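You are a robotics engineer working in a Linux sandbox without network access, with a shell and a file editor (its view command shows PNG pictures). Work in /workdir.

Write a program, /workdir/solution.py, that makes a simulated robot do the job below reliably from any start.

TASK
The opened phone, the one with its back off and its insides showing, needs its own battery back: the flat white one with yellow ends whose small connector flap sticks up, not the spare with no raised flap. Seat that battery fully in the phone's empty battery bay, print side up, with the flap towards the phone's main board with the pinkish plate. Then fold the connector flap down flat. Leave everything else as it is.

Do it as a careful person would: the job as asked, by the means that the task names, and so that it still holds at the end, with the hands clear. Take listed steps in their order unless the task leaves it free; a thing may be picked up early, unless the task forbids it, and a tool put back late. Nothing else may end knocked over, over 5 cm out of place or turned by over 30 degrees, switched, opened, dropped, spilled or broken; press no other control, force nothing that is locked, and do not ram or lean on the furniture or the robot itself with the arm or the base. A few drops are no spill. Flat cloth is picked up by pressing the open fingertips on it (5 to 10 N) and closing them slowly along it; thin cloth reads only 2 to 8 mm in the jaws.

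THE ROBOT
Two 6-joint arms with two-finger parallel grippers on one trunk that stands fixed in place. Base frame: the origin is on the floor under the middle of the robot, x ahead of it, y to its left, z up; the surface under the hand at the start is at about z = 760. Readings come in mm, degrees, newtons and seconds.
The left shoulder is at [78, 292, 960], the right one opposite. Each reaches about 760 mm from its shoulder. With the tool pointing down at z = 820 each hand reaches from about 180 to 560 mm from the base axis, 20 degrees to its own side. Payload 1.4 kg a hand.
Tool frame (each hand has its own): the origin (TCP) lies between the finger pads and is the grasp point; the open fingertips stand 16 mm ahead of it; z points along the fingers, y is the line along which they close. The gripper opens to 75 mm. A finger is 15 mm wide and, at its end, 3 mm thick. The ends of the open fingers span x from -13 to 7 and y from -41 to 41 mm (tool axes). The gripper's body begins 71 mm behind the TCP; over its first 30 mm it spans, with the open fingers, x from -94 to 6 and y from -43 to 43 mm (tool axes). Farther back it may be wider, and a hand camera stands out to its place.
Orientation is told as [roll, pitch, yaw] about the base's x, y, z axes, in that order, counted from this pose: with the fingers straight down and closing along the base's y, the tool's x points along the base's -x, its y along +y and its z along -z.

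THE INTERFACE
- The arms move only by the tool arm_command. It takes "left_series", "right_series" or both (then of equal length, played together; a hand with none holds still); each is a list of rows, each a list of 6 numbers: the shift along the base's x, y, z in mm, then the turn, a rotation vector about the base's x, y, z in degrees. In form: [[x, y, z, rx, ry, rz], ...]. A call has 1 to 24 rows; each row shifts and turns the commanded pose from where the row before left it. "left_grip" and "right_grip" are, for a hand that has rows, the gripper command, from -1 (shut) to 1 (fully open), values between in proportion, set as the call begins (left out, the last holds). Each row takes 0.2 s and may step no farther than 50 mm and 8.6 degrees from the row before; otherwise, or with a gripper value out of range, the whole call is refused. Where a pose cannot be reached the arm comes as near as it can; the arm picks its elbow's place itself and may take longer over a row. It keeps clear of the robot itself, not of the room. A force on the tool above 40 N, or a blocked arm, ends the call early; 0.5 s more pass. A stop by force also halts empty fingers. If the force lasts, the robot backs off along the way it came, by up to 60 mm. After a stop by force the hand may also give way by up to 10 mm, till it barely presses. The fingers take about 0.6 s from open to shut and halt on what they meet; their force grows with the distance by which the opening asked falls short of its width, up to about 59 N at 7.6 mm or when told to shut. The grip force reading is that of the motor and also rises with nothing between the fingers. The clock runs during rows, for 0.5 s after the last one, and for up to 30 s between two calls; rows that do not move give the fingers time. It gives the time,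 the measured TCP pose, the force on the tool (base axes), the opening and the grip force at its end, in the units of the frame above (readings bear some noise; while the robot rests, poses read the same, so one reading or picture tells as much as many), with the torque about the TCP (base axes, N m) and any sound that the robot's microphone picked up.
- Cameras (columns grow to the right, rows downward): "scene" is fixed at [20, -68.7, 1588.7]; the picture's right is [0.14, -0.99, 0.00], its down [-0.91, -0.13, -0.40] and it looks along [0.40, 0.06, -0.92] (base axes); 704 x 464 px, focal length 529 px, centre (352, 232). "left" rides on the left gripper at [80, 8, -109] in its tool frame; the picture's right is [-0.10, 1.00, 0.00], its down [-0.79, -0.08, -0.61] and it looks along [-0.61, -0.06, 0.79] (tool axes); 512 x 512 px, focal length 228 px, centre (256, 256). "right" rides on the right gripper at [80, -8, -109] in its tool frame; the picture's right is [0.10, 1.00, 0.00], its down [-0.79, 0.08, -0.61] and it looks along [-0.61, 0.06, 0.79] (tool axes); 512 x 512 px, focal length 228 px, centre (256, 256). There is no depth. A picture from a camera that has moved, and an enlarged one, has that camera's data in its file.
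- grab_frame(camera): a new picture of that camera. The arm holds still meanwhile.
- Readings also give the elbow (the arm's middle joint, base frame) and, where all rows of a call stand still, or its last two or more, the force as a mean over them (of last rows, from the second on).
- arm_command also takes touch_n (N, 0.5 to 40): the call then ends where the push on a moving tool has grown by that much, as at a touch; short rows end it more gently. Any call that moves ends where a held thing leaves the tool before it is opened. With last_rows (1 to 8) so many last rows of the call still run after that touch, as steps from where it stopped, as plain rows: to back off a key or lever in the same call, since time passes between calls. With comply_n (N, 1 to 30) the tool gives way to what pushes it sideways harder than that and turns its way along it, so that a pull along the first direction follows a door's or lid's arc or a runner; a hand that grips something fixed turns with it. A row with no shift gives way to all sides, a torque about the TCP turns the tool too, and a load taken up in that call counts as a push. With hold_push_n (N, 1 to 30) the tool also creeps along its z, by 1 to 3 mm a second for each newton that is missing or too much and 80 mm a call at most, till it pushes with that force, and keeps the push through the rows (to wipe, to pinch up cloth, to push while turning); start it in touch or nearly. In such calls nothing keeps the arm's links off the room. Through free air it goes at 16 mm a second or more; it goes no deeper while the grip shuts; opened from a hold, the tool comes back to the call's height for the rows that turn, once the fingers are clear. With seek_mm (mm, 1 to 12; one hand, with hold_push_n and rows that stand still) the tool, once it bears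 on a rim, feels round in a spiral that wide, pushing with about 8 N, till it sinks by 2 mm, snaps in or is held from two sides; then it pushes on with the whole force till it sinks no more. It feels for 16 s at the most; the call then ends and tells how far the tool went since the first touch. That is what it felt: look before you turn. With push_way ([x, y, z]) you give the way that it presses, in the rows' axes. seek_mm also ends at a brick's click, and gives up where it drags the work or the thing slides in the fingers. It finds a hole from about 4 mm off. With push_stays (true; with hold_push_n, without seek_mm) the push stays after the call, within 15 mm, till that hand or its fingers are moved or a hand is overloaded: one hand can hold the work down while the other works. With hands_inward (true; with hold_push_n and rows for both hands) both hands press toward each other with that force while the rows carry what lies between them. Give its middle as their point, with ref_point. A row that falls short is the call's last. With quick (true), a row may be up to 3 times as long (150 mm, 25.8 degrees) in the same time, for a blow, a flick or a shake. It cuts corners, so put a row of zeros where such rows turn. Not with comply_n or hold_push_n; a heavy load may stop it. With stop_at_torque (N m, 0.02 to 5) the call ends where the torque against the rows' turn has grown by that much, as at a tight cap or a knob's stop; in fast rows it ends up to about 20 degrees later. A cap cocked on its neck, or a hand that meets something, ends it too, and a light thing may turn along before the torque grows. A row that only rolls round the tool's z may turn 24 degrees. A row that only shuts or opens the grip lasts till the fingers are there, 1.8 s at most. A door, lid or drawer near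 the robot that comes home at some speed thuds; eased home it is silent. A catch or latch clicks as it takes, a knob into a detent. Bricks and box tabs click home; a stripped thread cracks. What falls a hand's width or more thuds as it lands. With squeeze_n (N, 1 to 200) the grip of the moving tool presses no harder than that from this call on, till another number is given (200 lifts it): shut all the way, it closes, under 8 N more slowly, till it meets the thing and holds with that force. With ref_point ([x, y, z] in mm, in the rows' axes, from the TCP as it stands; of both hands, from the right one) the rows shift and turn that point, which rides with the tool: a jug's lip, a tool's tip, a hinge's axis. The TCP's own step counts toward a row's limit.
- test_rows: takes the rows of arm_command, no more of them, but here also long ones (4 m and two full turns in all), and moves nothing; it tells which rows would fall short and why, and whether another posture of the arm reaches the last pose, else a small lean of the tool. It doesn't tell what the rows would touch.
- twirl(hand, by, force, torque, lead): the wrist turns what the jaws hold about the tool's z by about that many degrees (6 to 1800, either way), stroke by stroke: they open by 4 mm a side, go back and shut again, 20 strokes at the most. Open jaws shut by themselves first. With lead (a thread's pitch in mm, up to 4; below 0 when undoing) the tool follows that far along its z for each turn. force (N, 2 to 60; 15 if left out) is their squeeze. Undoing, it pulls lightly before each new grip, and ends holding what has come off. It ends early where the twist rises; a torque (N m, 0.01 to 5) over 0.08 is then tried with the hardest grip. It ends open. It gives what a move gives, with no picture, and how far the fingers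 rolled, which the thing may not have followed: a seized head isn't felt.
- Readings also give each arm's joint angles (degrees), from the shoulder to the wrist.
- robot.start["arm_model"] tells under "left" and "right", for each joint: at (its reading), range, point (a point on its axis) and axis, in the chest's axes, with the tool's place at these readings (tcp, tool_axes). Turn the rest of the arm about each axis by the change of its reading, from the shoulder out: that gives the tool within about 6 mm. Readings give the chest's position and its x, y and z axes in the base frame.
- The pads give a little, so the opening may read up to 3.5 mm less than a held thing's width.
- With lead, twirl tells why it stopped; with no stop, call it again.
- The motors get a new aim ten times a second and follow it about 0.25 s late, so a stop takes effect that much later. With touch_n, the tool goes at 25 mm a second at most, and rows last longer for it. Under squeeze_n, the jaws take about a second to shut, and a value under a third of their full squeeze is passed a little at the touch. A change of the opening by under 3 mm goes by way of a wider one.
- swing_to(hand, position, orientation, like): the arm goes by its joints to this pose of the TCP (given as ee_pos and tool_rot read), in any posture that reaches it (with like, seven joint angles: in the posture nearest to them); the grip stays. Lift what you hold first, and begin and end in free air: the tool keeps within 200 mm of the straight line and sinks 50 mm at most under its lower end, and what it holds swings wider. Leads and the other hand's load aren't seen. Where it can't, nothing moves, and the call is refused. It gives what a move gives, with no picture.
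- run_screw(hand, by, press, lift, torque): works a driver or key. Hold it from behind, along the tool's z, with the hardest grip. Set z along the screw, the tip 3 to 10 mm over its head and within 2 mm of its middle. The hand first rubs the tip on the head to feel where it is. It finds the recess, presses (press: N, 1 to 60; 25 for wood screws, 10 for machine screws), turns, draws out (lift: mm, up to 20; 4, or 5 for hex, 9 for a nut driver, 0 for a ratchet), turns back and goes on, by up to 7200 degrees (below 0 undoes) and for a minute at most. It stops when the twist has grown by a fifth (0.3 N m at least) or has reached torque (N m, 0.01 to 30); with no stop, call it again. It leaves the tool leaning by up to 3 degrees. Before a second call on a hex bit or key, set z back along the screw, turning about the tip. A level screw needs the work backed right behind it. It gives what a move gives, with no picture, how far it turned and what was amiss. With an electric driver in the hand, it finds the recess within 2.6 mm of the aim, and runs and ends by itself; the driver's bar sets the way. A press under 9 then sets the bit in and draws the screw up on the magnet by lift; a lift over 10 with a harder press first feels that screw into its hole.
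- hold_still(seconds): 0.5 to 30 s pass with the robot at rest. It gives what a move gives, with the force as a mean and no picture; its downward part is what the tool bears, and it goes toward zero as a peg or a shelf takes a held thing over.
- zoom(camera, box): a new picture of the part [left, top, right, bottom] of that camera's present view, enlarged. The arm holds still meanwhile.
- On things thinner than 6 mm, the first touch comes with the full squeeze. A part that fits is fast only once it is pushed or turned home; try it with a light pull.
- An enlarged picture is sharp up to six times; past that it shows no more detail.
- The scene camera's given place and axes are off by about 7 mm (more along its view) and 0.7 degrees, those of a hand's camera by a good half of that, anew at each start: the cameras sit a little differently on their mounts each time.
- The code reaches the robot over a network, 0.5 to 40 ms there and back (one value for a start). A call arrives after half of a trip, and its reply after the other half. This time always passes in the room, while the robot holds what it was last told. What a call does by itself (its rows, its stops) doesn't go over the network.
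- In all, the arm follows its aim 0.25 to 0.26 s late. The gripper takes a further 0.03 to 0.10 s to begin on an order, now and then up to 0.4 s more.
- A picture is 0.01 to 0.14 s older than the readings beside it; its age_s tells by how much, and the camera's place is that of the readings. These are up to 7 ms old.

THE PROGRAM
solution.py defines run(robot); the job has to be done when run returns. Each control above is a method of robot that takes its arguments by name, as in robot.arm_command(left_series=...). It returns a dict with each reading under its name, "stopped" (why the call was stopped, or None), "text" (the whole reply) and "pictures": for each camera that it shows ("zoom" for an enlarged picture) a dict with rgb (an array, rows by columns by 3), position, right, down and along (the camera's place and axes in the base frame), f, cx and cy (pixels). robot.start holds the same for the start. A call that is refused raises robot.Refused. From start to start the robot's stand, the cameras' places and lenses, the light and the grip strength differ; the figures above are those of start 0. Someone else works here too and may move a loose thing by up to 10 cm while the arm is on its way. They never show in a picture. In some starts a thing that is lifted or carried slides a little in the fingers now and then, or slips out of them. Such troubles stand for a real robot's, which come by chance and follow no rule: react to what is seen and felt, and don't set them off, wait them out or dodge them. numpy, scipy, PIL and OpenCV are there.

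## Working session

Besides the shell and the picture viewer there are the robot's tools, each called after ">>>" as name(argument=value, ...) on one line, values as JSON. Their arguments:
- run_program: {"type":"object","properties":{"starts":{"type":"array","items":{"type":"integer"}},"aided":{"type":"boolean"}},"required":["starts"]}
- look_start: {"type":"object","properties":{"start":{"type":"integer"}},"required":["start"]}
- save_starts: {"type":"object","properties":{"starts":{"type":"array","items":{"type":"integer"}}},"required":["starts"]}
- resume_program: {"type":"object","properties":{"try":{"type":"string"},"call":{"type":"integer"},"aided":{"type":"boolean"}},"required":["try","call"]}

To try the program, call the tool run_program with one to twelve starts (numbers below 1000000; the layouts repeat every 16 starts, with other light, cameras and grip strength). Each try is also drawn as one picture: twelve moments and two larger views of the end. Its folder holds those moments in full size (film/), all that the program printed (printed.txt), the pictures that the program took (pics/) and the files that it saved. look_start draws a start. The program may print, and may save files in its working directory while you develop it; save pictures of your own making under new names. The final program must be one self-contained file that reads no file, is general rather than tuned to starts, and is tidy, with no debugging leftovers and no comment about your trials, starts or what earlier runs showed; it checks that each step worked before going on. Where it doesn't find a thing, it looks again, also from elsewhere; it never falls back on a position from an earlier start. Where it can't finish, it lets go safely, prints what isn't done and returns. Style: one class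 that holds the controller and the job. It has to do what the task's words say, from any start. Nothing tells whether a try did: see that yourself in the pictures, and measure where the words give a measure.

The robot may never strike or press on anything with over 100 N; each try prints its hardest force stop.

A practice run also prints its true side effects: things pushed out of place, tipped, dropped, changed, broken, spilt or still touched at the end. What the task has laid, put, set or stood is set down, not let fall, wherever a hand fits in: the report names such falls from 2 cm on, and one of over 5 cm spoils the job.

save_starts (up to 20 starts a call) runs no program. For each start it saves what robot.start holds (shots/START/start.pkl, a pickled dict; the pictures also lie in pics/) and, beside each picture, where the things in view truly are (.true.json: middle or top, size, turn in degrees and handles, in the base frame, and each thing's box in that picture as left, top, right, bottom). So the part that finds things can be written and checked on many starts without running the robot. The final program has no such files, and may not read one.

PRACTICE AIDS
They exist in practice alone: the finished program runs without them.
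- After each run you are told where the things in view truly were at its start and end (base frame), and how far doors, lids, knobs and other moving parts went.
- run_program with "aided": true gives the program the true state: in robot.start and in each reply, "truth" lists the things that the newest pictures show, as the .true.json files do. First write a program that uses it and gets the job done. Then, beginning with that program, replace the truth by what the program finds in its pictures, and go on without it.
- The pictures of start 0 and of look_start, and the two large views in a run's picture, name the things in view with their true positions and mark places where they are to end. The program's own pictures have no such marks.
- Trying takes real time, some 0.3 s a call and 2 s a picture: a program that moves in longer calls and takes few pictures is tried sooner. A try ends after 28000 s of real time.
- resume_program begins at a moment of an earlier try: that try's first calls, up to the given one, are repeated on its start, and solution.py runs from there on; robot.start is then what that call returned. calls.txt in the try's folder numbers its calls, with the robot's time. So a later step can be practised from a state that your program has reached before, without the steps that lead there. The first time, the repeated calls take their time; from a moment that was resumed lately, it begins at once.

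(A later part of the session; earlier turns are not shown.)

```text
truly, at the end (base frame, mm): opened phone middle [350.0, 38.0, 766.0], turned -101.0 degrees; battery connector middle [360.0, 78.0, 771.0], turned to -0.1 degrees (shut 0.0, open 70.0); black test lead middle [263.0, -212.0, 787.0]; multimeter dial middle [341.0, -225.0, 801.0], turned to 0.0 degrees (shut 0.0, open 225.0); multimeter hold button middle [371.0, -208.0, 799.0], slid to -0.0 (shut 0.0, open 2.0); multimeter light button middle [368.0, -247.0, 799.0], slid to -0.0 (shut 0.0, open 2.0); multimeter middle [348.0, -225.0, 787.0], turned -95.0 degrees; left mouse button middle [340.0, -285.0, 786.0], turned to -0.0 degrees (shut 0.0, open 1.0); mouse wheel middle [345.0, -295.0, 782.0], turned to 0.0 degrees (shut 0.0, open 360.0); right mouse button middle [342.0, -307.0, 786.0], turned to -0.0 degrees (shut 0.0, open 1.0); computer mouse middle [317.0, -299.0, 777.0], turned -83.0 degrees; glue tube cap middle [323.0, -136.0, 772.0], turned -171.0 degrees; solder reel middle [424.0, 283.0, 778.0], turned -90.0 degrees; black test probe middle [384.0, -179.0, 769.0], turned 179.0 degrees; dark blue phone middle [503.0, -142.0, 903.0], turned -120.0 degrees; red test probe middle [404.0, -158.0, 766.0], turned -160.0 degrees
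truly, parts that move: multimeter hold button slides from 0 (shut) to 2 (open) mm: -0 at the start, -0 to -0 on the way, -0 at the end; multimeter dial turns from 0 (shut) to 225 (open) degrees: 0 at the start, 0 to 0 on the way, 0 at the end; opened phone volume button slides from 0 (shut) to 1 (open) mm: -0 at the start, -0 to -0 on the way, -0 at the end; multimeter light button slides from 0 (shut) to 2 (open) mm: -0 at the start, -0 to -0 on the way, -0 at the end; left mouse button turns from 0 (shut) to 1 (open) degrees: -0 at the start, -0 to -0 on the way, -0 at the end; mouse wheel turns from 0 (shut) to 360 (open) degrees: 0 at the start, 0 to 0 on the way, 0 at the end; right mouse button turns from 0 (shut) to 1 (open) degrees: -0 at the start, -0 to -0 on the way, -0 at the end; battery connector turns from 0 (shut) to 70 (open) degrees: 40 at the start, -0.1 to 40 on the way, -0.1 at the end
The battery is seated and its flap lies flat.

start 877: the program ran to its end; ended at 108 s after 102 calls; force stops 0; side effects: none; picture: runs/017_start877/film.png
truly, at the start (base frame, mm): opened phone middle [350.0, 37.0, 766.0], turned -101.0 degrees; glue tube cap middle [323.0, -136.0, 772.0], turned -171.0 degrees; multimeter hold button middle [371.0, -208.0, 799.0], slid to -0.0 (shut 0.0, open 2.0); multimeter dial middle [341.0, -225.0, 801.0], turned to 0.0 degrees (shut 0.0, open 225.0); screen glue tube middle [388.0, -125.0, 771.0], turned -171.0 degrees; black test lead middle [263.0, -212.0, 787.0]; black test probe middle [384.0, -179.0, 769.0], turned 179.0 degrees; dark blue phone middle [503.0, -142.0, 903.0], turned -120.0 degrees; red test probe middle [404.0, -158.0, 766.0], turned -160.0 degrees; multimeter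 middle [348.0, -225.0, 787.0], turned -95.0 degrees; multimeter light button middle [368.0, -247.0, 799.0], slid to -0.0 (shut 0.0, open 2.0); looped white cable middle [433.0, -56.0, 770.0]; brass nozzle middle [428.0, -168.0, 766.0], turned -134.0 degrees; flux tin middle [449.0, -66.0, 768.0], turned -90.0 degrees; screen film middle [351.0, 42.0, 762.0], turned -101.0 degrees; phone stand middle [506.0, -144.0, 835.0], turned -120.0 degrees
truly, at the end (base frame, mm): opened phone middle [350.0, 37.0, 766.0], turned -101.0 degrees; battery connector middle [361.0, 77.0, 771.0], turned to -0.3 degrees (shut 0.0, open 70.0); black test lead middle [263.0, -212.0, 787.0]; multimeter dial middle [341.0, -225.0, 801.0], turned to 0.0 degrees (shut 0.0, open 225.0); multimeter hold button middle [371.0, -208.0, 799.0], slid to -0.0 (shut 0.0, open 2.0); multimeter light button middle [368.0, -247.0, 799.0], slid to -0.0 (shut 0.0, open 2.0); multimeter middle [348.0, -225.0, 787.0], turned -95.0 degrees; left mouse button middle [340.0, -285.0, 786.0], turned to -0.0 degrees (shut 0.0, open 1.0); mouse wheel middle [345.0, -295.0, 782.0], turned to 0.0 degrees (shut 0.0, open 360.0); right mouse button middle [342.0, -307.0, 786.0], turned to -0.0 degrees (shut 0.0, open 1.0); glue tube cap middle [323.0, -136.0, 772.0], turned -171.0 degrees; computer mouse middle [317.0, -299.0, 777.0], turned -83.0 degrees; solder reel middle [424.0, 283.0, 778.0], turned -90.0 degrees; black test probe middle [384.0, -179.0, 769.0], turned 179.0 degrees; dark blue phone middle [503.0, -142.0, 903.0], turned -120.0 degrees; red test probe middle [404.0, -158.0, 766.0], turned -160.0 degrees
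truly, parts that move: multimeter hold button slides from 0 (shut) to 2 (open) mm: -0 at the start, -0 to -0 on the way, -0 at the end; multimeter dial turns from 0 (shut) to 225 (open) degrees: 0 at the start, 0 to 0 on the way, 0 at the end; multimeter light button slides from 0 (shut) to 2 (open) mm: -0 at the start, -0 to -0 on the way, -0 at the end; left mouse button turns from 0 (shut) to 1 (open) degrees: -0 at the start, -0 to -0 on the way, -0 at the end; mouse wheel turns from 0 (shut) to 360 (open) degrees: 0 at the start, 0 to 0 on the way, 0 at the end; right mouse button turns from 0 (shut) to 1 (open) degrees: -0 at the start, -0 to -0 on the way, -0 at the end; battery connector turns from 0 (shut) to 70 (open) degrees: 40 at the start, -0.4 to 40 on the way, -0.3 at the end; opened phone volume button slides from 0 (shut) to 1 (open) mm: -0 at the start, -0 to -0 on the way, -0 at the end
The battery is seated and its flap lies flat.

start 988: the program ran to its end; ended at 103 s after 96 calls; force stops 0; side effects: none; picture: runs/017_start988/film.png
truly, at the start (base frame, mm): opened phone middle [300.0, 37.0, 766.0], turned -101.0 degrees; dark blue phone middle [453.0, -142.0, 903.0], turned -120.0 degrees; multimeter hold button middle [321.0, -208.0, 799.0], slid to -0.0 (shut 0.0, open 2.0); multimeter dial middle [291.0, -225.0, 801.0], turned to 0.0 degrees (shut 0.0, open 225.0); glue tube cap middle [273.0, -136.0, 772.0], turned -171.0 degrees; screen glue tube middle [338.0, -125.0, 771.0], turned -171.0 degrees; black test probe middle [334.0, -179.0, 769.0], turned 179.0 degrees; red test probe middle [354.0, -158.0, 766.0], turned -160.0 degrees; multimeter light button middle [318.0, -247.0, 799.0], slid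 to -0.0 (shut 0.0, open 2.0); phone stand middle [456.0, -144.0, 835.0], turned -120.0 degrees; multimeter middle [297.0, -226.0, 787.0], turned -95.0 degrees; brass nozzle middle [378.0, -168.0, 766.0], turned -134.0 degrees; looped white cable middle [383.0, -56.0, 770.0]; black test lead middle [213.0, -212.0, 787.0]; flux tin middle [399.0, -66.0, 768.0], turned -90.0 degrees; yellow jumper wire spool middle [405.0, -192.0, 769.0], turned -90.0 degrees
truly, at the end (base frame, mm): opened phone middle [300.0, 37.0, 766.0], turned -101.0 degrees; battery connector middle [311.0, 77.0, 771.0], turned to -0.2 degrees (shut 0.0, open 70.0); multimeter dial middle [291.0, -225.0, 801.0], turned to 0.0 degrees (shut 0.0, open 225.0); multimeter hold button middle [321.0, -208.0, 799.0], slid to -0.0 (shut 0.0, open 2.0); multimeter light button middle [318.0, -247.0, 799.0], slid to -0.0 (shut 0.0, open 2.0); black test lead middle [213.0, -212.0, 787.0]; dark blue phone middle [453.0, -142.0, 903.0], turned -120.0 degrees; multimeter middle [297.0, -226.0, 787.0], turned -95.0 degrees; left mouse button middle [290.0, -285.0, 786.0], turned to -0.0 degrees (shut 0.0, open 1.0); solder reel middle [375.0, 283.0, 778.0], turned -90.0 degrees; mouse wheel middle [295.0, -295.0, 782.0], turned to 0.0 degrees (shut 0.0, open 360.0); right mouse button middle [292.0, -307.0, 786.0], turned to -0.0 degrees (shut 0.0, open 1.0); black test probe middle [334.0, -179.0, 769.0], turned 179.0 degrees; computer mouse middle [267.0, -299.0, 777.0], turned -83.0 degrees; glue tube cap middle [273.0, -136.0, 772.0], turned -171.0 degrees; red test probe middle [354.0, -158.0, 766.0], turned -160.0 degrees
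truly, parts that move: multimeter hold button slides from 0 (shut) to 2 (open) mm: -0 at the start, -0 to -0 on the way, -0 at the end; multimeter dial turns from 0 (shut) to 225 (open) degrees: 0 at the start, 0 to 0 on the way, 0 at the end; multimeter light button slides from 0 (shut) to 2 (open) mm: -0 at the start, -0 to -0 on the way, -0 at the end; left mouse button turns from 0 (shut) to 1 (open) degrees: -0 at the start, -0 to -0 on the way, -0 at the end; mouse wheel turns from 0 (shut) to 360 (open) degrees: 0 at the start, 0 to 0 on the way, 0 at the end; right mouse button turns from 0 (shut) to 1 (open) degrees: -0 at the start, -0 to -0 on the way, -0 at the end; battery connector turns from 0 (shut) to 70 (open) degrees: 40 at the start, -0.2 to 40 on the way, -0.2 at the end; opened phone volume button slides from 0 (shut) to 1 (open) mm: -0 at the start, -0 to -0 on the way, -0 at the end
The battery is seated and its flap lies flat.

start 1094: the program ran to its end; ended at 103 s after 100 calls; force stops 0; side effects: none; picture: runs/017_start1094/film.png
truly, at the start (base frame, mm): opened phone middle [300.0, -13.0, 766.0], turned -101.0 degrees; dark blue phone middle [453.0, -192.0, 903.0], turned -120.0 degrees; phone stand middle [456.0, -194.0, 835.0], turned -120.0 degrees; multimeter hold button middle [321.0, -258.0, 799.0], slid to -0.0 (shut 0.0, open 2.0); screen glue tube middle [338.0, -175.0, 771.0], turned -171.0 degrees; looped white cable middle [383.0, -106.0, 770.0]; red test probe middle [354.0, -208.0, 766.0], turned -160.0 degrees; flux tin middle [399.0, -116.0, 768.0], turned -90.0 degrees; brass nozzle middle [378.0, -218.0, 766.0], turned -134.0 degrees; black test probe middle [334.0, -229.0, 769.0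], turned 179.0 degrees; glue tube cap middle [273.0, -186.0, 772.0], turned -171.0 degrees; red needle pick middle [435.0, -123.0, 765.0], turned -147.0 degrees; multimeter dial middle [291.0, -275.0, 801.0], turned to 0.0 degrees (shut 0.0, open 225.0); yellow jumper wire spool middle [405.0, -242.0, 769.0], turned -90.0 degrees; small black battery middle [459.0, -153.0, 768.0], turned -106.0 degrees; SIM tray middle [466.0, -154.0, 771.0], turned -111.0 degrees
truly, at the end (base frame, mm): opened phone middle [300.0, -13.0, 766.0], turned -101.0 degrees; battery connector middle [311.0, 26.0, 771.0], turned to -0.1 degrees (shut 0.0, open 70.0); multimeter dial middle [291.0, -275.0, 801.0], turned to 0.0 degrees (shut 0.0, open 225.0); multimeter hold button middle [321.0, -258.0, 799.0], slid to -0.0 (shut 0.0, open 2.0); dark blue phone middle [453.0, -192.0, 903.0], turned -120.0 degrees; black test lead middle [213.0, -262.0, 787.0]; multimeter light button middle [318.0, -297.0, 799.0], slid to -0.0 (shut 0.0, open 2.0); multimeter middle [297.0, -276.0, 787.0], turned -95.0 degrees; glue tube cap middle [273.0, -186.0, 772.0], turned -171.0 degrees; solder reel middle [375.0, 233.0, 778.0], turned -90.0 degrees; black test probe middle [334.0, -229.0, 769.0], turned 179.0 degrees; left mouse button middle [290.0, -335.0, 786.0], turned to -0.0 degrees (shut 0.0, open 1.0); screen glue tube middle [338.0, -175.0, 771.0], turned -171.0 degrees; red test probe middle [354.0, -208.0, 766.0], turned -160.0 degrees; mouse wheel middle [295.0, -345.0, 782.0], turned to 0.0 degrees (shut 0.0, open 360.0); right mouse button middle [292.0, -357.0, 786.0], turned to -0.0 degrees (shut 0.0, open 1.0)
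truly, parts that move: multimeter hold button slides from 0 (shut) to 2 (open) mm: -0 at the start, -0 to -0 on the way, -0 at the end; multimeter dial turns from 0 (shut) to 225 (open) degrees: 0 at the start, 0 to 0 on the way, 0 at the end; multimeter light button slides from 0 (shut) to 2 (open) mm: -0 at the start, -0 to -0 on the way, -0 at the end; left mouse button turns from 0 (shut) to 1 (open) degrees: -0 at the start, -0 to -0 on the way, -0 at the end; mouse wheel turns from 0 (shut) to 360 (open) degrees: 0 at the start, 0 to 0 on the way, 0 at the end; right mouse button turns from 0 (shut) to 1 (open) degrees: -0 at the start, -0 to -0 on the way, -0 at the end; battery connector turns from 0 (shut) to 70 (open) degrees: 40 at the start, -0.1 to 40 on the way, -0.1 at the end; opened phone volume button slides from 0 (shut) to 1 (open) mm: -0 at the start, -0 to -0 on the way, -0 at the end
The battery is seated and its flap lies flat.

start 1209: the program ran to its end; ended at 99 s after 92 calls; force stops 0; side effects: none; picture: runs/017_start1209/film.png
truly, at the start (base frame, mm): opened phone middle [300.0, -13.0, 766.0], turned -101.0 degrees; dark blue phone middle [453.0, -192.0, 903.0], turned -120.0 degrees; multimeter hold button middle [321.0, -258.0, 799.0], slid to -0.0 (shut 0.0, open 2.0); phone stand middle [456.0, -194.0, 835.0], turned -120.0 degrees; screen glue tube middle [338.0, -175.0, 771.0], turned -171.0 degrees; red test probe middle [354.0, -208.0, 766.0], turned -160.0 degrees; black test probe middle [334.0, -229.0, 769.0], turned 179.0 degrees; multimeter dial middle [291.0, -275.0, 801.0], turned to 0.0 degrees (shut 0.0, open 225.0); brass nozzle middle [378.0, -218.0, 766.0], turned -134.0 degrees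; multimeter light button middle [318.0, -297.0, 799.0], slid to -0.0 (shut 0.0, open 2.0); glue tube cap middle [273.0, -186.0, 772.0], turned -171.0 degrees; looped white cable middle [383.0, -106.0, 770.0]; yellow jumper wire spool middle [405.0, -242.0, 769.0], turned -90.0 degrees; flux tin middle [399.0, -116.0, 768.0], turned -90.0 degrees; multimeter middle [297.0, -276.0, 787.0], turned -95.0 degrees; red needle pick middle [435.0, -123.0, 765.0], turned -147.0 degrees
truly, at the end (base frame, mm): opened phone middle [300.0, -13.0, 766.0], turned -101.0 degrees; battery connector middle [311.0, 27.0, 771.0], turned to -0.3 degrees (shut 0.0, open 70.0); multimeter dial middle [291.0, -275.0, 801.0], turned to 0.0 degrees (shut 0.0, open 225.0); multimeter hold button middle [321.0, -258.0, 799.0], slid to -0.0 (shut 0.0, open 2.0); dark blue phone middle [453.0, -192.0, 903.0], turned -120.0 degrees; multimeter light button middle [318.0, -297.0, 799.0], slid to -0.0 (shut 0.0, open 2.0); black test lead middle [213.0, -262.0, 787.0]; multimeter middle [297.0, -276.0, 787.0], turned -95.0 degrees; glue tube cap middle [273.0, -186.0, 772.0], turned -171.0 degrees; solder reel middle [375.0, 233.0, 778.0], turned -90.0 degrees; black test probe middle [334.0, -229.0, 769.0], turned 179.0 degrees; left mouse button middle [290.0, -335.0, 786.0], turned to -0.0 degrees (shut 0.0, open 1.0); screen glue tube middle [338.0, -175.0, 771.0], turned -171.0 degrees; red test probe middle [354.0, -208.0, 766.0], turned -160.0 degrees; mouse wheel middle [295.0, -345.0, 782.0], turned to 0.0 degrees (shut 0.0, open 360.0); right mouse button middle [292.0, -357.0, 786.0], turned to -0.0 degrees (shut 0.0, open 1.0)
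truly, parts that move: multimeter hold button slides from 0 (shut) to 2 (open) mm: -0 at the start, -0 to -0 on the way, -0 at the end; multimeter dial turns from 0 (shut) to 225 (open) degrees: 0 at the start, 0 to 0 on the way, 0 at the end; multimeter light button slides from 0 (shut) to 2 (open) mm: -0 at the start, -0 to -0 on the way, -0 at the end; left mouse button turns from 0 (shut) to 1 (open) degrees: -0 at the start, -0 to -0 on the way, -0 at the end; mouse wheel turns from 0 (shut) to 360 (open) degrees: 0 at the start, 0 to 0 on the way, 0 at the end; right mouse button turns from 0 (shut) to 1 (open) degrees: -0 at the start, -0 to -0 on the way, -0 at the end; battery connector turns from 0 (shut) to 70 (open) degrees: 40 at the start, -0.3 to 40 on the way, -0.3 at the end; opened phone volume button slides from 0 (shut) to 1 (open) mm: -0 at the start, -0 to -0 on the way, -0 at the end
The battery is seated and its flap lies flat.

start 1322: the program ran to its end; ended at 106 s after 99 calls; force stops 0; side effects: none; picture: runs/017_start1322/film.png
truly, at the start (base frame, mm): opened phone middle [300.0, 37.0, 766.0], turned -101.0 degrees; battery connector middle [493.0, 25.0, 788.0], turned to 40.0 degrees (shut 0.0, open 70.0); dark blue phone middle [453.0, -142.0, 903.0], turned -120.0 degrees; screen glue tube middle [338.0, -125.0, 771.0], turned -171.0 degrees; multimeter hold button middle [321.0, -208.0, 799.0], slid to -0.0 (shut 0.0, open 2.0); glue tube cap middle [273.0, -136.0, 772.0], turned -171.0 degrees; black test probe middle [334.0, -179.0, 769.0], turned 179.0 degrees; red test probe middle [354.0, -158.0, 766.0], turned -160.0 degrees; looped white cable middle [383.0, -56.0, 770.0]; multimeter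 dial middle [291.0, -225.0, 801.0], turned to 0.0 degrees (shut 0.0, open 225.0); phone stand middle [456.0, -144.0, 835.0], turned -120.0 degrees; flux tin middle [399.0, -66.0, 768.0], turned -90.0 degrees; brass nozzle middle [378.0, -168.0, 766.0], turned -134.0 degrees; multimeter light button middle [318.0, -247.0, 799.0], slid to -0.0 (shut 0.0, open 2.0); multimeter middle [297.0, -226.0, 787.0], turned -95.0 degrees; solder reel middle [375.0, 283.0, 778.0], turned -90.0 degrees
truly, at the end (base frame, mm): opened phone middle [300.0, 37.0, 766.0], turned -101.0 degrees; battery connector middle [310.0, 76.0, 771.0], turned to -0.3 degrees (shut 0.0, open 70.0); multimeter dial middle [291.0, -225.0, 801.0], turned to 0.0 degrees (shut 0.0, open 225.0); multimeter hold button middle [321.0, -208.0, 799.0], slid to -0.0 (shut 0.0, open 2.0); multimeter light button middle [318.0, -247.0, 799.0], slid to -0.0 (shut 0.0, open 2.0); black test lead middle [213.0, -212.0, 787.0]; multimeter middle [297.0, -226.0, 787.0], turned -95.0 degrees; dark blue phone middle [453.0, -142.0, 903.0], turned -120.0 degrees; left mouse button middle [290.0, -285.0, 786.0], turned to -0.0 degrees (shut 0.0, open 1.0); solder reel middle [375.0, 283.0, 778.0], turned -90.0 degrees; mouse wheel middle [295.0, -295.0, 782.0], turned to 0.0 degrees (shut 0.0, open 360.0); right mouse button middle [292.0, -307.0, 786.0], turned to -0.0 degrees (shut 0.0, open 1.0); black test probe middle [334.0, -179.0, 769.0], turned 179.0 degrees; computer mouse middle [267.0, -299.0, 777.0], turned -83.0 degrees; glue tube cap middle [273.0, -136.0, 772.0], turned -171.0 degrees; red test probe middle [354.0, -158.0, 766.0], turned -160.0 degrees
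truly, parts that move: battery connector turns from 0 (shut) to 70 (open) degrees: 40 at the start, -0.3 to 40 on the way, -0.3 at the end; multimeter hold button slides from 0 (shut) to 2 (open) mm: -0 at the start, -0 to -0 on the way, -0 at the end; multimeter dial turns from 0 (shut) to 225 (open) degrees: 0 at the start, 0 to 0 on the way, 0 at the end; multimeter light button slides from 0 (shut) to 2 (open) mm: -0 at the start, -0 to -0 on the way, -0 at the end; left mouse button turns from 0 (shut) to 1 (open) degrees: -0 at the start, -0 to -0 on the way, -0 at the end; mouse wheel turns from 0 (shut) to 360 (open) degrees: 0 at the start, 0 to 0 on the way, 0 at the end; right mouse button turns from 0 (shut) to 1 (open) degrees: -0 at the start, -0 to -0 on the way, -0 at the end; opened phone volume button slides from 0 (shut) to 1 (open) mm: -0 at the start, -0 to -0 on the way, -0 at the end
The battery is seated and its flap lies flat.
```

```bash
cd /workdir; md5sum solution.py; ls runs | tail -15; ls runs/017_start433; cat runs/017_start433/printed.txt; for d in runs/017_start*; do echo $d $(grep -c "left the tool" $d/calls.txt) $(grep -ci "snap" $d/calls.txt) $(wc -l < $d/calls.txt); done
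```

```text
55b610f0f2dcdac3e210782893536490  solution.py
016_start32
016_start33
016_start35
017_start100
017_start1094
017_start1209
017_start1322
017_start211
017_start322
017_start433
017_start544
017_start655
017_start766
017_start877
017_start988
calls.txt
film
film.png
pics
printed.txt
solution.py
The battery is seated and its flap lies flat.
runs/017_start100 0 0 159
runs/017_start1094 0 0 100
runs/017_start1209 0 0 92
runs/017_start1322 0 0 99
runs/017_start211 0 0 95
runs/017_start322 0 0 100
runs/017_start433 0 0 363
runs/017_start544 0 0 103
runs/017_start655 0 0 91
runs/017_start766 0 0 177
runs/017_start877 0 0 102
runs/017_start988 0 0 96
```

```bash
cd /workdir; wc -l solution.py; cat dev/ctl.py
```

```text
878 solution.py

    # ---- looking ----

    def view(self, picture, on_hand):
        view = dict(picture, tones=self.tones(picture["rgb"]),
                    free=np.ones(picture["rgb"].shape[:2], np.uint8))
        if on_hand:
            view["camera"] = self.hand() @ self.mount
            for side in (-1, 1):
                self.hide(view, np.linalg.inv(self.mount), self.on_finger(FINGER_HULL, side))
            body = [(x, y, z) for x, z in ((-7, 70), (0, 300)) for y in (-70, 70)]
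            self.hide(view, np.linalg.inv(self.mount), body)
        else:
            axes = np.transpose([picture[k] for k in ("right", "down", "along")])
            view["camera"] = self.pose(picture["position"])
            view["camera"][:3, :3] = Rotation.from_matrix(axes).as_matrix()
        return view

    def on_finger(self, points, side):
        return np.add(points, (0, self.now["right_finger_gap"] / 2, 0)) * (1, side, 1)

    def whole_view(self, camera):
        return self.view(self.robot.grab_frame(camera=camera)["pictures"][camera], camera == "right")

    def close_view(self, camera, points, margin):
        """An enlarged picture that takes in the points, with a margin in pixels."""
        lens = self.view(self.robot.start["pictures"][camera], camera == "right")
        size = np.array(lens["rgb"].shape[1::-1])
        at = np.clip(self.pixels(lens, np.linalg.inv(lens["camera"]), points), 0, size)
        share = np.clip(((np.ptp(at, axis=0) + 2 * margin) / size).max(), 1 / 6, 1)
        low = np.clip((at.min(0) + at.max(0) - share * size) / 2, 0, size - share * size)
        reply = self.robot.zoom(camera=camera, box=np.int32([*low, *(low + share * size)]).tolist())
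        return self.view(reply["pictures"]["zoom"], camera == "right")

    def outline(self, name, T=None):
        return self.apply(self.places[name] if T is None else T, self.models[name]["outline"])

    def measure(self, view, name, guess, reaches):
        """A thing's pose in the base frame, or None if the picture doesn't show it near the guess."""
        found, best = None, LEAST_QUALITY[name]
        for reach in reaches:
            T, quality = self.fit(view, self.models[name], np.linalg.inv(view["camera"]) @ guess, reach)
            self.fits = getattr(self, "fits", []) + [({k: np.copy(view[k]) if k == "free" else view[k] for k in view if k != "tones"}, name, guess, reach, quality)]  #DBG
            T = view["camera"] @ T
            self.log("  fit", name, reach, round(quality, 2), T)  #DBG
            if quality > best and T[2, 2] > 0.7:
                found, best = T, quality
            if best > GOOD_QUALITY:
                break
        return found

    def flap_angles(self, view, battery):
        """The angles of a battery's flap that suit the picture; none if it shows no flap."""
        share = (np.arange(12) + 0.5) / 12
        points = np.vstack([np.dstack(np.meshgrid(x0 + share * (x1 - x0), y0 + share * (y1 - y0), z))
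                            for x0, x1, y0, y1, z, _ in FLAP_PARTS])
        paint = np.vstack([np.tile(self.tones(part[5]), (12, 12, 1)) for part in FLAP_PARTS])
        angles, scores = np.arange(-4, 72, 2), []
        for angle in angles:
            T = np.linalg.inv(view["camera"]) @ battery @ self.pose(HINGE, (0, -angle, 0))
            tones, free = self.sample(view, T, points, 0)
            scores.append(free.all() * cv2.matchTemplate(tones, paint, cv2.TM_CCOEFF_NORMED)[0, 0])
        self.log("  flap", round(max(scores), 2), angles[np.greater(scores, max(scores) - 0.04)])  #DBG
        return angles[np.greater(scores, max(max(scores) - 0.04, 0.55))]

    def calibrate_camera(self):
        """Find where the hand's camera really sits from how it sees the open fingers."""
        edges = np.array([(middle, half, np.multiply(out, (1, side, 1)), (1, 0.5, 0.1))
                          for side in (-1, 1) for a, b, out in FINGER_OUTLINE
                          for middle, half in self.pieces(*self.on_finger([a, b], side))])
        view = self.close_view("right", self.apply(self.hand(), edges[:, 0]), 22)
        view["free"][:] = 1
        T = np.linalg.inv(self.mount)
        shifts = np.mgrid[-12:12.1:0.6, -12:12.1:0.6, -12:12.1:1.5].reshape(3, -1).T
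        points = edges[:, 0] + (shifts @ T[:3, :3])[:, None]
        outer, inner = (self.sample(view, T, points + d * edges[:, 2], 0.6)[0] for d in (0.7, -0.7))
        score = np.clip((outer - inner) @ edges[0, 3], -0.1, 0.15).sum(1)
        T = guess = self.moved(T, shifts[score.argmax()])
        for reach in (1.2, 0.7):
            T, suited = self.solve(T, self.edge_cues(view, T, edges, reach), 0.2, guess, (5, 0.25))
        self.log("mount", suited * 1, np.linalg.inv(T)[:3, 3] - CAMERA_AT, self.change(guess, T))  #DBG
        if suited.mean() < 0.7:
            return False
        self.mount = np.linalg.inv(T)
        return True

    def is_spare(self, view, battery):
        """Whether this battery is a known spare, or looks like one while the right one is still sought."""
        if any(np.linalg.norm(battery[:2, 3] - place) < 45 for place in self.spares):
            return True
        angles = self.flap_angles(view, battery)
        return not self.identified and angles.size > 0 and angles.max() < RAISED

    def spot(self, camera, name, centre, radius):
        """Search a whole picture for a thing, and check each match in an enlarged one."""
        for score, guess in self.search(self.whole_view(camera), self.models[name], centre, radius):
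            self.log(" match", camera, name, round(score, 2), guess)  #DBG
            if score < 0.35:
                break
            view = self.close_view(camera, self.outline(name, guess), 15)
            T = self.measure(view, name, guess, (12, 6))
            if T is not None and not (name == "battery" and self.is_spare(view, T)):
                self.places[name] = T
                return True
        return False

    def find(self, name):
        """Look for a thing: from where the hand is, with the scene camera, then from over the bench."""
        height = self.places[name][2, 3] if name in self.places else BENCH_Z + 15
        if name in self.places:
            self.rise(height + 110)
            if self.spot("right", name, self.places[name][:3, 3], 150):
                return
            self.rest()
        if self.spot("scene", name, (*WORK_AREA, height), 280):
            return
        for x, y in ((300, -40), (340, 80), (300, -140)):
            self.travel(self.pose((x, y, REST["right"][2] - 20), (0, 0, 30)))
            if self.spot("right", name, (*WORK_AREA, height), 280):
                return
        raise RuntimeError(f"the {name} was not found")

    def look(self, *names, reach=3):
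        """Measure things near their last places in one hand picture; tells whether all are there.

        The battery is named first, since it may cover part of the phone.
        """
        self.seen = self.close_view("right", np.vstack([self.outline(name) for name in names]), 10 + reach)
        view = dict(self.seen, free=self.seen["free"].copy())
        for name in names:
            T = self.measure(view, name, self.places[name], [r for r in (3, 6, 12, 24) if r >= reach])
            if T is None:
                return False
            self.places[name] = T
            if name == "battery":
                box = [(x, y, z) for x in (-44.7, 44.7) for y in (-32.2, 32.2) for z in (0, -THICKNESS)]
                self.hide(view, np.linalg.inv(view["camera"]) @ T, box)
        return True

    def level_by_phone(self):
        """The phone lies flat, so the tilt that it seems to have is the hand's own."""
        before = self.hand()
        self.skew = self.skew + np.degrees(np.cross(self.places["phone"][:3, 2], (0, 0, 1)))
        self.places["phone"] = self.hand() @ np.linalg.inv(before) @ self.places["phone"]
        self.log("skew", self.skew, self.places["phone"])  #DBG

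    # ---- the arm ----

    def tcp(self, side="right"):
        return self.pose(self.now[side + "_ee_pos"], self.now[side + "_tool_rot"])

    def hand(self):
        return self.moved(self.tcp() @ self.pose(np.negative(TCP_IN_HAND)), 0, self.skew)

    def tcp_for(self, hand):
        return self.moved(hand, 0, -self.skew) @ self.pose(TCP_IN_HAND)

    def joint_room(self, hand):
        """By how many degrees the joints stay inside their useful range at this pose."""
        arm = self.robot.start["arm_model"]["right"]
        chest = self.pose(self.now["chest position"])
        chest[:3, :3] = np.transpose(self.now["chest axes"])
        goal = np.linalg.inv(chest) @ self.tcp_for(hand) @ self.pose(rpy=(0, 180, 0))
        tool = self.pose(arm["tcp"])
        tool[:3, :3] = np.transpose(arm["tool_axes"])
        low, high = np.transpose(arm["range"])
        low[3] += 22  # a stretched elbow steers poorly
        joints = np.array(arm["at"])
        for _ in range(40):
            T, points, axes = np.eye(4), [], []
            for point, axis, angle in zip(arm["point"], np.array(arm["axis"]), joints - arm["at"]):
                points.append(self.apply(T, point))
                axes.append(T[:3, :3] @ axis)
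                T = T @ self.moved(self.pose(point), 0, axis * angle) @ self.pose(np.negative(point))
            T = T @ tool
            error = self.change(T, goal)
            if np.abs(error).max() < 0.2:
                return np.minimum(joints - low, high - joints)[high > low].min()
            J = np.c_[np.radians(np.cross(axes, T[:3, 3] - points)), axes].T
            step = np.linalg.solve(J.T @ J + 0.01 * np.eye(len(joints)), J.T @ error)
            joints = np.clip(joints + step * min(1, 20 / np.abs(step).max()), low, high)
        return -np.abs(error).max()

    def command(self, rows, gap=None, **options):
        """Play rows on the right arm; tells whether they ran to their end."""
        if gap is not None:
            options["right_grip"] = float(np.clip(gap / 37.5 - 1, -1, 1))
        for first in range(0, len(rows), 24):
            part = np.array(rows[first:first + 24], float)
            self.now = self.robot.arm_command(right_series=part.tolist(), **options)
            for row in part:
                self.aim = self.moved(self.aim, row[:3], row[3:])
            self.snapped = self.snapped or "snap" in self.now["text"]
            self.trace()  #DBG
            if self.now["stopped"] or "out of reach" in self.now["text"]:
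                self.aim = self.tcp()  # the robot goes on from where it has got to
                return False
        return True

    def lag(self):
        return self.change(self.tcp(), self.aim)

    def grip(self, gap, squeeze=SQUEEZE):
        self.command(np.zeros((6, 6)), gap, squeeze_n=squeeze)

    @staticmethod
    def eased(move, pace):
        """Rows for a move that starts and ends gently; pace is its mean speed in mm a row."""
        count = int(max(np.linalg.norm(move[:3]) / pace, np.linalg.norm(move[3:]) / 5)) + 1
        return np.outer(np.diff(0.5 - 0.5 * np.cos(np.linspace(0, np.pi, count + 1))), move)

    def travel(self, hand, pace=20):
        return self.command(self.eased(self.change(self.aim, self.tcp_for(hand)), pace))

    def rise(self, height):
        hand = self.hand()
        if hand[2, 3] < height - 5:
            goal = self.moved(hand, (0, 0, height - hand[2, 3]))
            self.travel(self.within_reach(goal), 12)

    def within_reach(self, hand):
        """The pose, with the wrist leaned towards the shoulder if the arm needs that."""
        way = hand[:3, 3] - self.robot.start["arm_model"]["right"]["point"][0]
        axis = np.array([way[1], -way[0], 0]) / np.hypot(*way[:2])
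        leaned = (self.moved(hand, 0, axis * lean) for lean in range(0, 30, 4))
        return next((T for T in leaned if self.joint_room(T) > 4), hand)

    def rest(self):
        """Draw the hand up and back from the bench, then aside, out of the scene camera's view."""
        self.rise(BENCH_Z + 100)
        (x, y, z), hand = REST["right"], self.hand()
        back = self.pose((x, max(hand[1, 3], y), z - 70), (0, 0, self.angles(hand)[2] / 2))
        if hand[2, 3] < z - 20:
            self.travel(self.within_reach(back), 25)
        self.travel(self.pose((x, y, z)), 25)

    def settle(self, hand, tolerance):
        """Work the soft, sticking arm onto a pose; tolerance is (across, up and down, degrees).

        It counts as there, too, if the fingers bear on something just short of it.
        """
        limits = np.repeat(tolerance, (2, 1, 3))
        for _ in range(10):
            error, lag = self.change(self.tcp(), self.tcp_for(hand)), self.lag()
            if -2.5 < error[2] < 0 and lag[2] < -BEARING_LAG:
                error[2] = 0
            if (np.abs(error) < limits).all():
                return True
            most = np.abs(error) + MAX_LAG
            if not self.command(self.eased(np.clip(lag + 0.7 * error, -most, most) - lag, 4)):
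                break
        return False

    def lift(self, height):
        self.travel(self.moved(self.hand(), (0, 0, height + 6)), 5)

    # ---- the job ----

    def grasp(self, attitude, height):
        """The hand's pose in the battery's frame, its lowest corner this high over the printed face."""
        return self.pose((0, 0, height + 5 * abs(np.sin(np.radians(attitude[1])))), attitude)

    def choose_attitude(self, *frames):
        """The most upright attitude of the fingers in which the arm works freely at all these frames."""
        leans = (0, -5, -10, -15, -20, -25, -30, -35, 10, 20)
        attitudes, rooms = [(0, lean, turn) for turn in (0, 180) for lean in leans], []
        for attitude in attitudes:
            rooms.append(min(self.joint_room(T @ self.grasp(attitude, h)) for T in frames for h in (-5, 30)))
            if rooms[-1] > 8:
                break
        self.log("lean", attitudes[np.argmax(rooms)], np.array(rooms))  #DBG
        return attitudes[np.argmax(rooms)]

    def visit(self, name, height):
        """Hover over a thing and measure it, following it if it has been moved."""
        for _ in range(4):
            place = self.pose(self.places[name][:3, 3], (0, 0, self.angles(self.places[name])[2]))
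            self.rise(place[2, 3] + height - 15)
            self.travel(self.within_reach(place @ self.grasp(self.choose_attitude(place), height)))
            if self.look(name, reach=24):
                return
            self.find(name)
        raise RuntimeError(f"the {name} could not be measured")

    def prepare(self):
        """Clear the view, find both things, and match the hand's camera to the fingers."""
        move = self.change(self.tcp("left"), self.pose(REST["left"]))
        self.now = self.robot.arm_command(left_series=self.eased(move, 25).tolist())
        self.rest()
        self.find("phone")
        self.find("battery")
        over = self.places["phone"] @ self.grasp(self.choose_attitude(self.places["phone"]), 170)
        self.travel(self.within_reach(self.moved(over, (REST["right"][0] - over[0, 3], 0, 0))))
        for height in (70, 50, 90, 110, 140):
            self.visit("phone", height)
            if self.calibrate_camera() and self.look("phone", reach=12):
                self.level_by_phone()
                return
        raise RuntimeError("the fingers could not be made out in the hand's camera")

    def holding(self):
        """Whether the fingers have the battery, and nothing else, between them."""
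        return self.held is not None and -3.5 < self.now["right_finger_gap"] - 2 * BATTERY[1] < 1.3

    def check_hold(self, *others):
        """Whether the battery is still in the fingers; measures how it sits there now."""
        self.places["battery"] = self.hand() @ self.held
        if not (self.holding() and self.look("battery", *others)):
            return False
        self.held = np.linalg.inv(self.hand()) @ self.places["battery"]
        self.log("held", np.linalg.inv(self.held))  #DBG
        return np.linalg.inv(self.held)[2, 3] < 3

    def pick(self, along):
        """Take the battery by its long sides, this far from its middle; tells whether it came up."""
        def grasp_at(height):
            return self.places["battery"] @ self.pose((along, 0, 0)) @ self.grasp(attitude, height)

        self.grip(75)
        attitude = self.choose_attitude(*(T @ self.pose((along, 0, 0)) for T in self.places.values()))
        # Where the battery rests on the phone or lies aslant, the fingertips stay over its underside.
        propped = self.fit_in_bay()[0] > -110 or self.places["battery"][2, 2] < np.cos(np.radians(5))
        depth = THICKNESS - 1.2 if propped else THICKNESS + 0.2
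        doubts = []
        for height in (22, 8):
            before = self.places["battery"]
            self.settle(grasp_at(height), (1 + height / 10, 1.5 + height / 6, 1))
            if not self.look("battery") or np.abs(self.change(before, self.places["battery"])).max() > height:
                return False
            doubts.append(self.is_spare(self.seen, self.places["battery"]))
        if all(doubts):
            self.spares.append(self.places["battery"][:2, 3])
            self.find("battery")
            return False
        self.identified = True
        for _ in range(2):
            self.settle(grasp_at(-depth), (1.5, 0.6, 1))
            if not self.look("battery"):
                return False
            off = (np.linalg.inv(grasp_at(-depth)) @ self.hand())[:3, 3]
            self.log("before grip", off, np.linalg.inv(self.places["battery"]) @ self.hand())  #DBG
            if abs(off[2]) < 0.8:
                break
        if off[2] > depth - 1.5 or np.abs(off).max() > 6:
            return False
        self.grip(2 * BATTERY[1] - 8)
        self.source = self.hand()
        self.held = np.linalg.inv(self.source) @ self.places["battery"]
        if not self.holding():
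            self.grip(75)
            return False
        self.lift(max(15, self.places["phone"][2, 3] + CARRY_HEIGHT - self.source[2, 3]))
        return self.check_hold()

    def fit_in_bay(self):
        """The battery's least play to the bay's walls, and how high its corners stand over the rails."""
        T = np.linalg.inv(self.places["phone"]) @ self.places["battery"]
        signs = np.array([(x, y) for x in (-1, 1) for y in (-1, 1)])
        corners = self.apply(T, np.c_[signs * BATTERY, np.zeros(4)])
        self.log("in bay", T, (BAY - signs * corners[:, :2]).min(0), corners[:, 2])  #DBG
        return (BAY - signs * corners[:, :2]).min(), corners[:, 2]

    def lay_in(self):
        """Carry the battery over, line it up with the bay and let go in its mouth."""
        def over_bay(height):
            return self.places["phone"] @ self.pose((0, 0, THICKNESS + height)) @ np.linalg.inv(self.held)

        self.travel(over_bay(max(CARRY_HEIGHT, self.hand()[2, 3] - self.places["phone"][2, 3]) + 4), 12)
        height = 8
        for attempt in range(14):
            if not self.check_hold("phone"):
                if self.check_hold():
                    self.let_go()
                    self.visit("phone", 70)
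                return
            play, tops = self.fit_in_bay()
            if play > (0.8 if attempt < 8 else 0.2) and tops.mean() < THICKNESS + 3.2 + attempt / 2:
                self.held = None
                self.grip(2 * BATTERY[1] + 5)
                self.lift(20)
                return
            height = 1.6 if tops.mean() < THICKNESS + 12 and play > -2 else 8 if play > -10 else CARRY_HEIGHT
            self.settle(over_bay(height), (0.6, 1.3, 0.5) if height < 2 else (1.2, 2, 0.8))

    def let_go(self):
        """Set a battery that is still in the fingers down where it was taken."""
        if self.holding():
            self.lift(max(0, self.source[2, 3] + 15 - self.hand()[2, 3]))
            self.travel(self.moved(self.source, (0, 0, self.hand()[2, 3] + 4 - self.source[2, 3])), 12)
        if self.holding():
            self.settle(self.source, (2, 1.5, 1.5))
            self.grip(75)
        if self.held is not None:
            self.places["battery"], self.held = self.hand() @ self.held, None
            self.lift(20)

    def how_it_lies(self):
        """Whether the battery lies flat "in" the bay, in it with one edge on the "rim", or "elsewhere".

        The phone is also looked for under the battery, since both may have been moved together.
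        """
        known = self.places["phone"]
        for guess in (known, self.places["battery"]):
            self.places["phone"] = guess
            if self.fit_in_bay()[0] > -30 and self.look("battery", "phone"):
                play, tops = self.fit_in_bay()
                if play > -0.8 and tops.max() < 2:
                    return "in"
                return "rim" if play > -25 and tops.min() < THICKNESS / 2 else "elsewhere"
        self.places["phone"] = known
        return "elsewhere"

    def nudge(self):
        """Push the battery's raised edge off the rim; once it drops, the fingertips pass over it."""
        def beside(distance, height):
            return self.places["phone"] @ self.pose(out * distance) @ self.grasp(attitude, height)

        T = np.linalg.inv(self.places["phone"]) @ self.places["battery"]
        axis = np.abs(T[2, :2] * BATTERY).argmax()
        out = np.eye(3)[axis] * np.sign(T[2, axis])
        start = BATTERY[axis] + T[:3, 3] @ out + (18, 12)[axis]
        attitude = self.choose_attitude(self.places["phone"], self.places["phone"] @ self.pose(out * start))
        self.grip((40, 0)[axis])  # at an end, the fingers straddle the flap
        for height in (20, 9, 1.8):
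            self.settle(beside(start, height), (1.5, 0.5 + height / 6, 0.7))
            if not self.look("battery"):
                return
            self.places["phone"] = self.places["battery"] @ np.linalg.inv(T)
        for distance in np.linspace(start, BATTERY[axis] + (2.0, -0.5)[axis], 6)[1:]:
            self.settle(beside(distance, 1.8), (1.2, 1, 1))
        self.lift(20)

    def press(self, spot, slant, depth):
        """Bring the shut fingertips down a slant onto a spot of the battery; tells whether they got there.

        The arm is a spring: it presses by being aimed depth farther once the fingers stall.
        """
        def above(height):
            shifted = self.pose(np.add(spot, (-slant * height, 0, 0)))
            return self.places["battery"] @ shifted @ self.grasp(attitude, height)

        attitude = self.choose_attitude(self.places["battery"] @ self.pose(spot))
        self.grip(0)
        self.settle(above(16), (2, 3, 1.5))
        if not self.look("battery"):
            return False
        self.settle(above(11), (1, 2.5, 1.5))
        height = lowest = self.hand()[2, 3] - above(0)[2, 3]
        push = 0
        while push < (depth if height < 4 else depth + 15) and height > -5:
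            lag, error = self.lag(), self.change(self.hand(), above(max(height - 5, 0)))
            step = (np.clip(lag + 0.5 * error, -6, 6) - lag) * (height > 2)
            step[2] = -2.5
            if not self.command([step]) or self.now["right_ft_force"][2] > MAX_PUSH:
                break
            height = self.hand()[2, 3] - above(0)[2, 3]
            lowest, push = (height, 0) if height < lowest - 1 - push / 8 else (lowest, push + 2.5)
        there = self.look("battery") and np.abs(self.change(self.hand(), above(0))[:3]).max() < 6
        self.log("pressed", there, height, np.linalg.inv(self.places["battery"] @ self.pose(spot)) @ self.hand())  #DBG
        self.lift(18)
        return there

    def seat_battery(self):
        """Lay the battery in the bay and press it home, going by how it lies after each step."""
        misses = nudges = presses = 0
        for _ in range(24):
            self.visit("battery", 55)
            lie = self.how_it_lies()
            self.log("LIE", lie)  #DBG
            if lie == "in":
                presses += self.press((0, 0, 0), 0, 10 + 8 * min(presses, 2))
                if presses > (0 if self.snapped else 2) and self.how_it_lies() == "in":
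                    return
                continue
            presses, self.snapped = 0, False
            if lie == "rim" and nudges < 3:
                nudges += 1
                self.nudge()
                continue
            nudges = 0
            if self.pick((0, 0, -18, 18)[misses % 4]):
                misses = 0
                self.lay_in()
            else:
                misses += 1
            self.let_go()
        raise RuntimeError("the battery would not go into the bay")

    def fold_flap(self):
        """Press the flap down, and see from the side whether it stays flat."""
        for attempt, depth in enumerate((16, 20, 24, 24)):
            self.press(np.add(HINGE, (6, 0, 1)), 0.4, depth)
            sides = [self.places["battery"] @ self.pose((20, 0, 50), (0, 0, turn)) for turn in (-75, 75)]
            self.travel(self.within_reach(max(sides, key=lambda T: T[0, 0])))
            if self.look("battery", reach=12):
                angles = self.flap_angles(self.seen, self.places["battery"])
                if angles.size > 0 and angles.mean() < FLAT + attempt:
                    return
            self.visit("battery", 55)
        raise RuntimeError("the flap would not stay flat")

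    def work(self):
        undone = "the battery is not seated and its flap is not folded down"
        try:
            self.prepare()
            self.seat_battery()
            undone = "the flap is not folded down"
            self.fold_flap()
            undone = "the battery may not be seated"
            if self.how_it_lies() != "in":
                raise RuntimeError("the last look did not show the battery flat in the bay")
            print("The battery is seated and its flap lies flat.")
        except (RuntimeError, ValueError, cv2.error, self.robot.Refused) as trouble:
            print(f"Not done: {undone} ({trouble}).")
            self.let_go()
        self.rest()
  #DBG
    def log(self, *a):  #DBG
        with np.printoptions(precision=2, suppress=True, linewidth=200):  #DBG
            print(*[np.r_[x[:3, 3], self.angles(x)] if getattr(x, "shape", 0) == (4, 4) else x for x in a])  #DBG
  #DBG
    def trace(self):  #DBG
        n = self.now  #DBG
        extra = [l for l in n["text"].split("\n") if not l.startswith(("clock", "left", "right_", "right j", "chest"))]  #DBG
        self.log("    .", n["clock"], self.hand().round(3), "lag", self.lag()[:3].round(1), n["right_ft_force"], n["right_finger_gap"], n["right_finger_force"], n["stopped"] or "", *extra)  #DBG


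def run(robot):
    job = BatteryJob(robot); job.work()  #DBG
    import pickle; pickle.dump(job.fits, open("fits.pkl", "wb"))  #DBG
    print(" " * 1500); return  #DBG
    BatteryJob(robot).work()
```

```bash
cd /workdir; head -30 runs/017_start433/calls.txt | cut -c1-250; echo ...; tail -60 runs/017_start433/calls.txt | cut -c1-250; ls runs/017_start433/pics | wc -l
```

```text
1 1.9 s arm_command
2 3.6 s arm_command
3 3.6 s grab_frame
4 5.6 s zoom
5 6.0 s grab_frame
6 8.5 s zoom
7 12.6 s arm_command
8 14.3 s arm_command
9 14.3 s zoom
10 14.8 s zoom
11 15.0 s zoom
12 18.6 s arm_command
13 18.6 s zoom
14 19.1 s zoom
15 21.4 s arm_command
16 23.9 s arm_command
17 25.0 s arm_command
18 25.0 s zoom
19 26.4 s arm_command
20 26.4 s zoom
21 27.8 s arm_command
22 28.7 s arm_command
23 29.4 s arm_command
24 29.4 s zoom
25 30.3 s arm_command
26 31.0 s arm_command
27 31.0 s zoom
28 33.6 s arm_command
29 35.5 s arm_command
30 37.2 s arm_command
...
304 296.7 s arm_command
305 297.4 s arm_command
306 298.1 s arm_command
307 298.9 s arm_command
308 299.6 s arm_command
309 300.3 s arm_command
310 300.3 s zoom
311 302.6 s arm_command
312 306.3 s arm_command
313 306.3 s zoom
314 310.1 s arm_command
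315 310.1 s zoom
316 312.1 s arm_command
317 314.6 s arm_command
318 315.9 s arm_command
319 316.9 s arm_command
320 316.9 s zoom
321 317.9 s arm_command
322 318.6 s arm_command
323 319.3 s arm_command
324 320.1 s arm_command
325 320.8 s arm_command
326 321.5 s arm_command
327 322.2 s arm_command
328 322.9 s arm_command
329 323.6 s arm_command
330 324.3 s arm_command
331 325.0 s arm_command
332 325.8 s arm_command
333 326.5 s arm_command
334 326.5 s zoom
335 328.8 s arm_command
336 332.5 s arm_command
337 332.5 s zoom
338 336.3 s arm_command
339 336.3 s zoom
340 338.3 s arm_command
341 340.6 s arm_command
342 341.9 s arm_command
343 342.8 s arm_command
344 342.9 s zoom
345 343.9 s arm_command
346 344.6 s arm_command
347 345.4 s arm_command
348 346.1 s arm_command
349 346.8 s arm_command
350 347.5 s arm_command
351 348.2 s arm_command
352 348.9 s arm_command
353 349.6 s arm_command
354 350.4 s arm_command
355 351.1 s arm_command
356 351.1 s zoom
357 353.1 s arm_command
358 356.6 s arm_command
359 356.6 s zoom
360 356.9 s zoom
361 358.3 s arm_command
362 359.4 s arm_command
363 362.1 s arm_command
172
```

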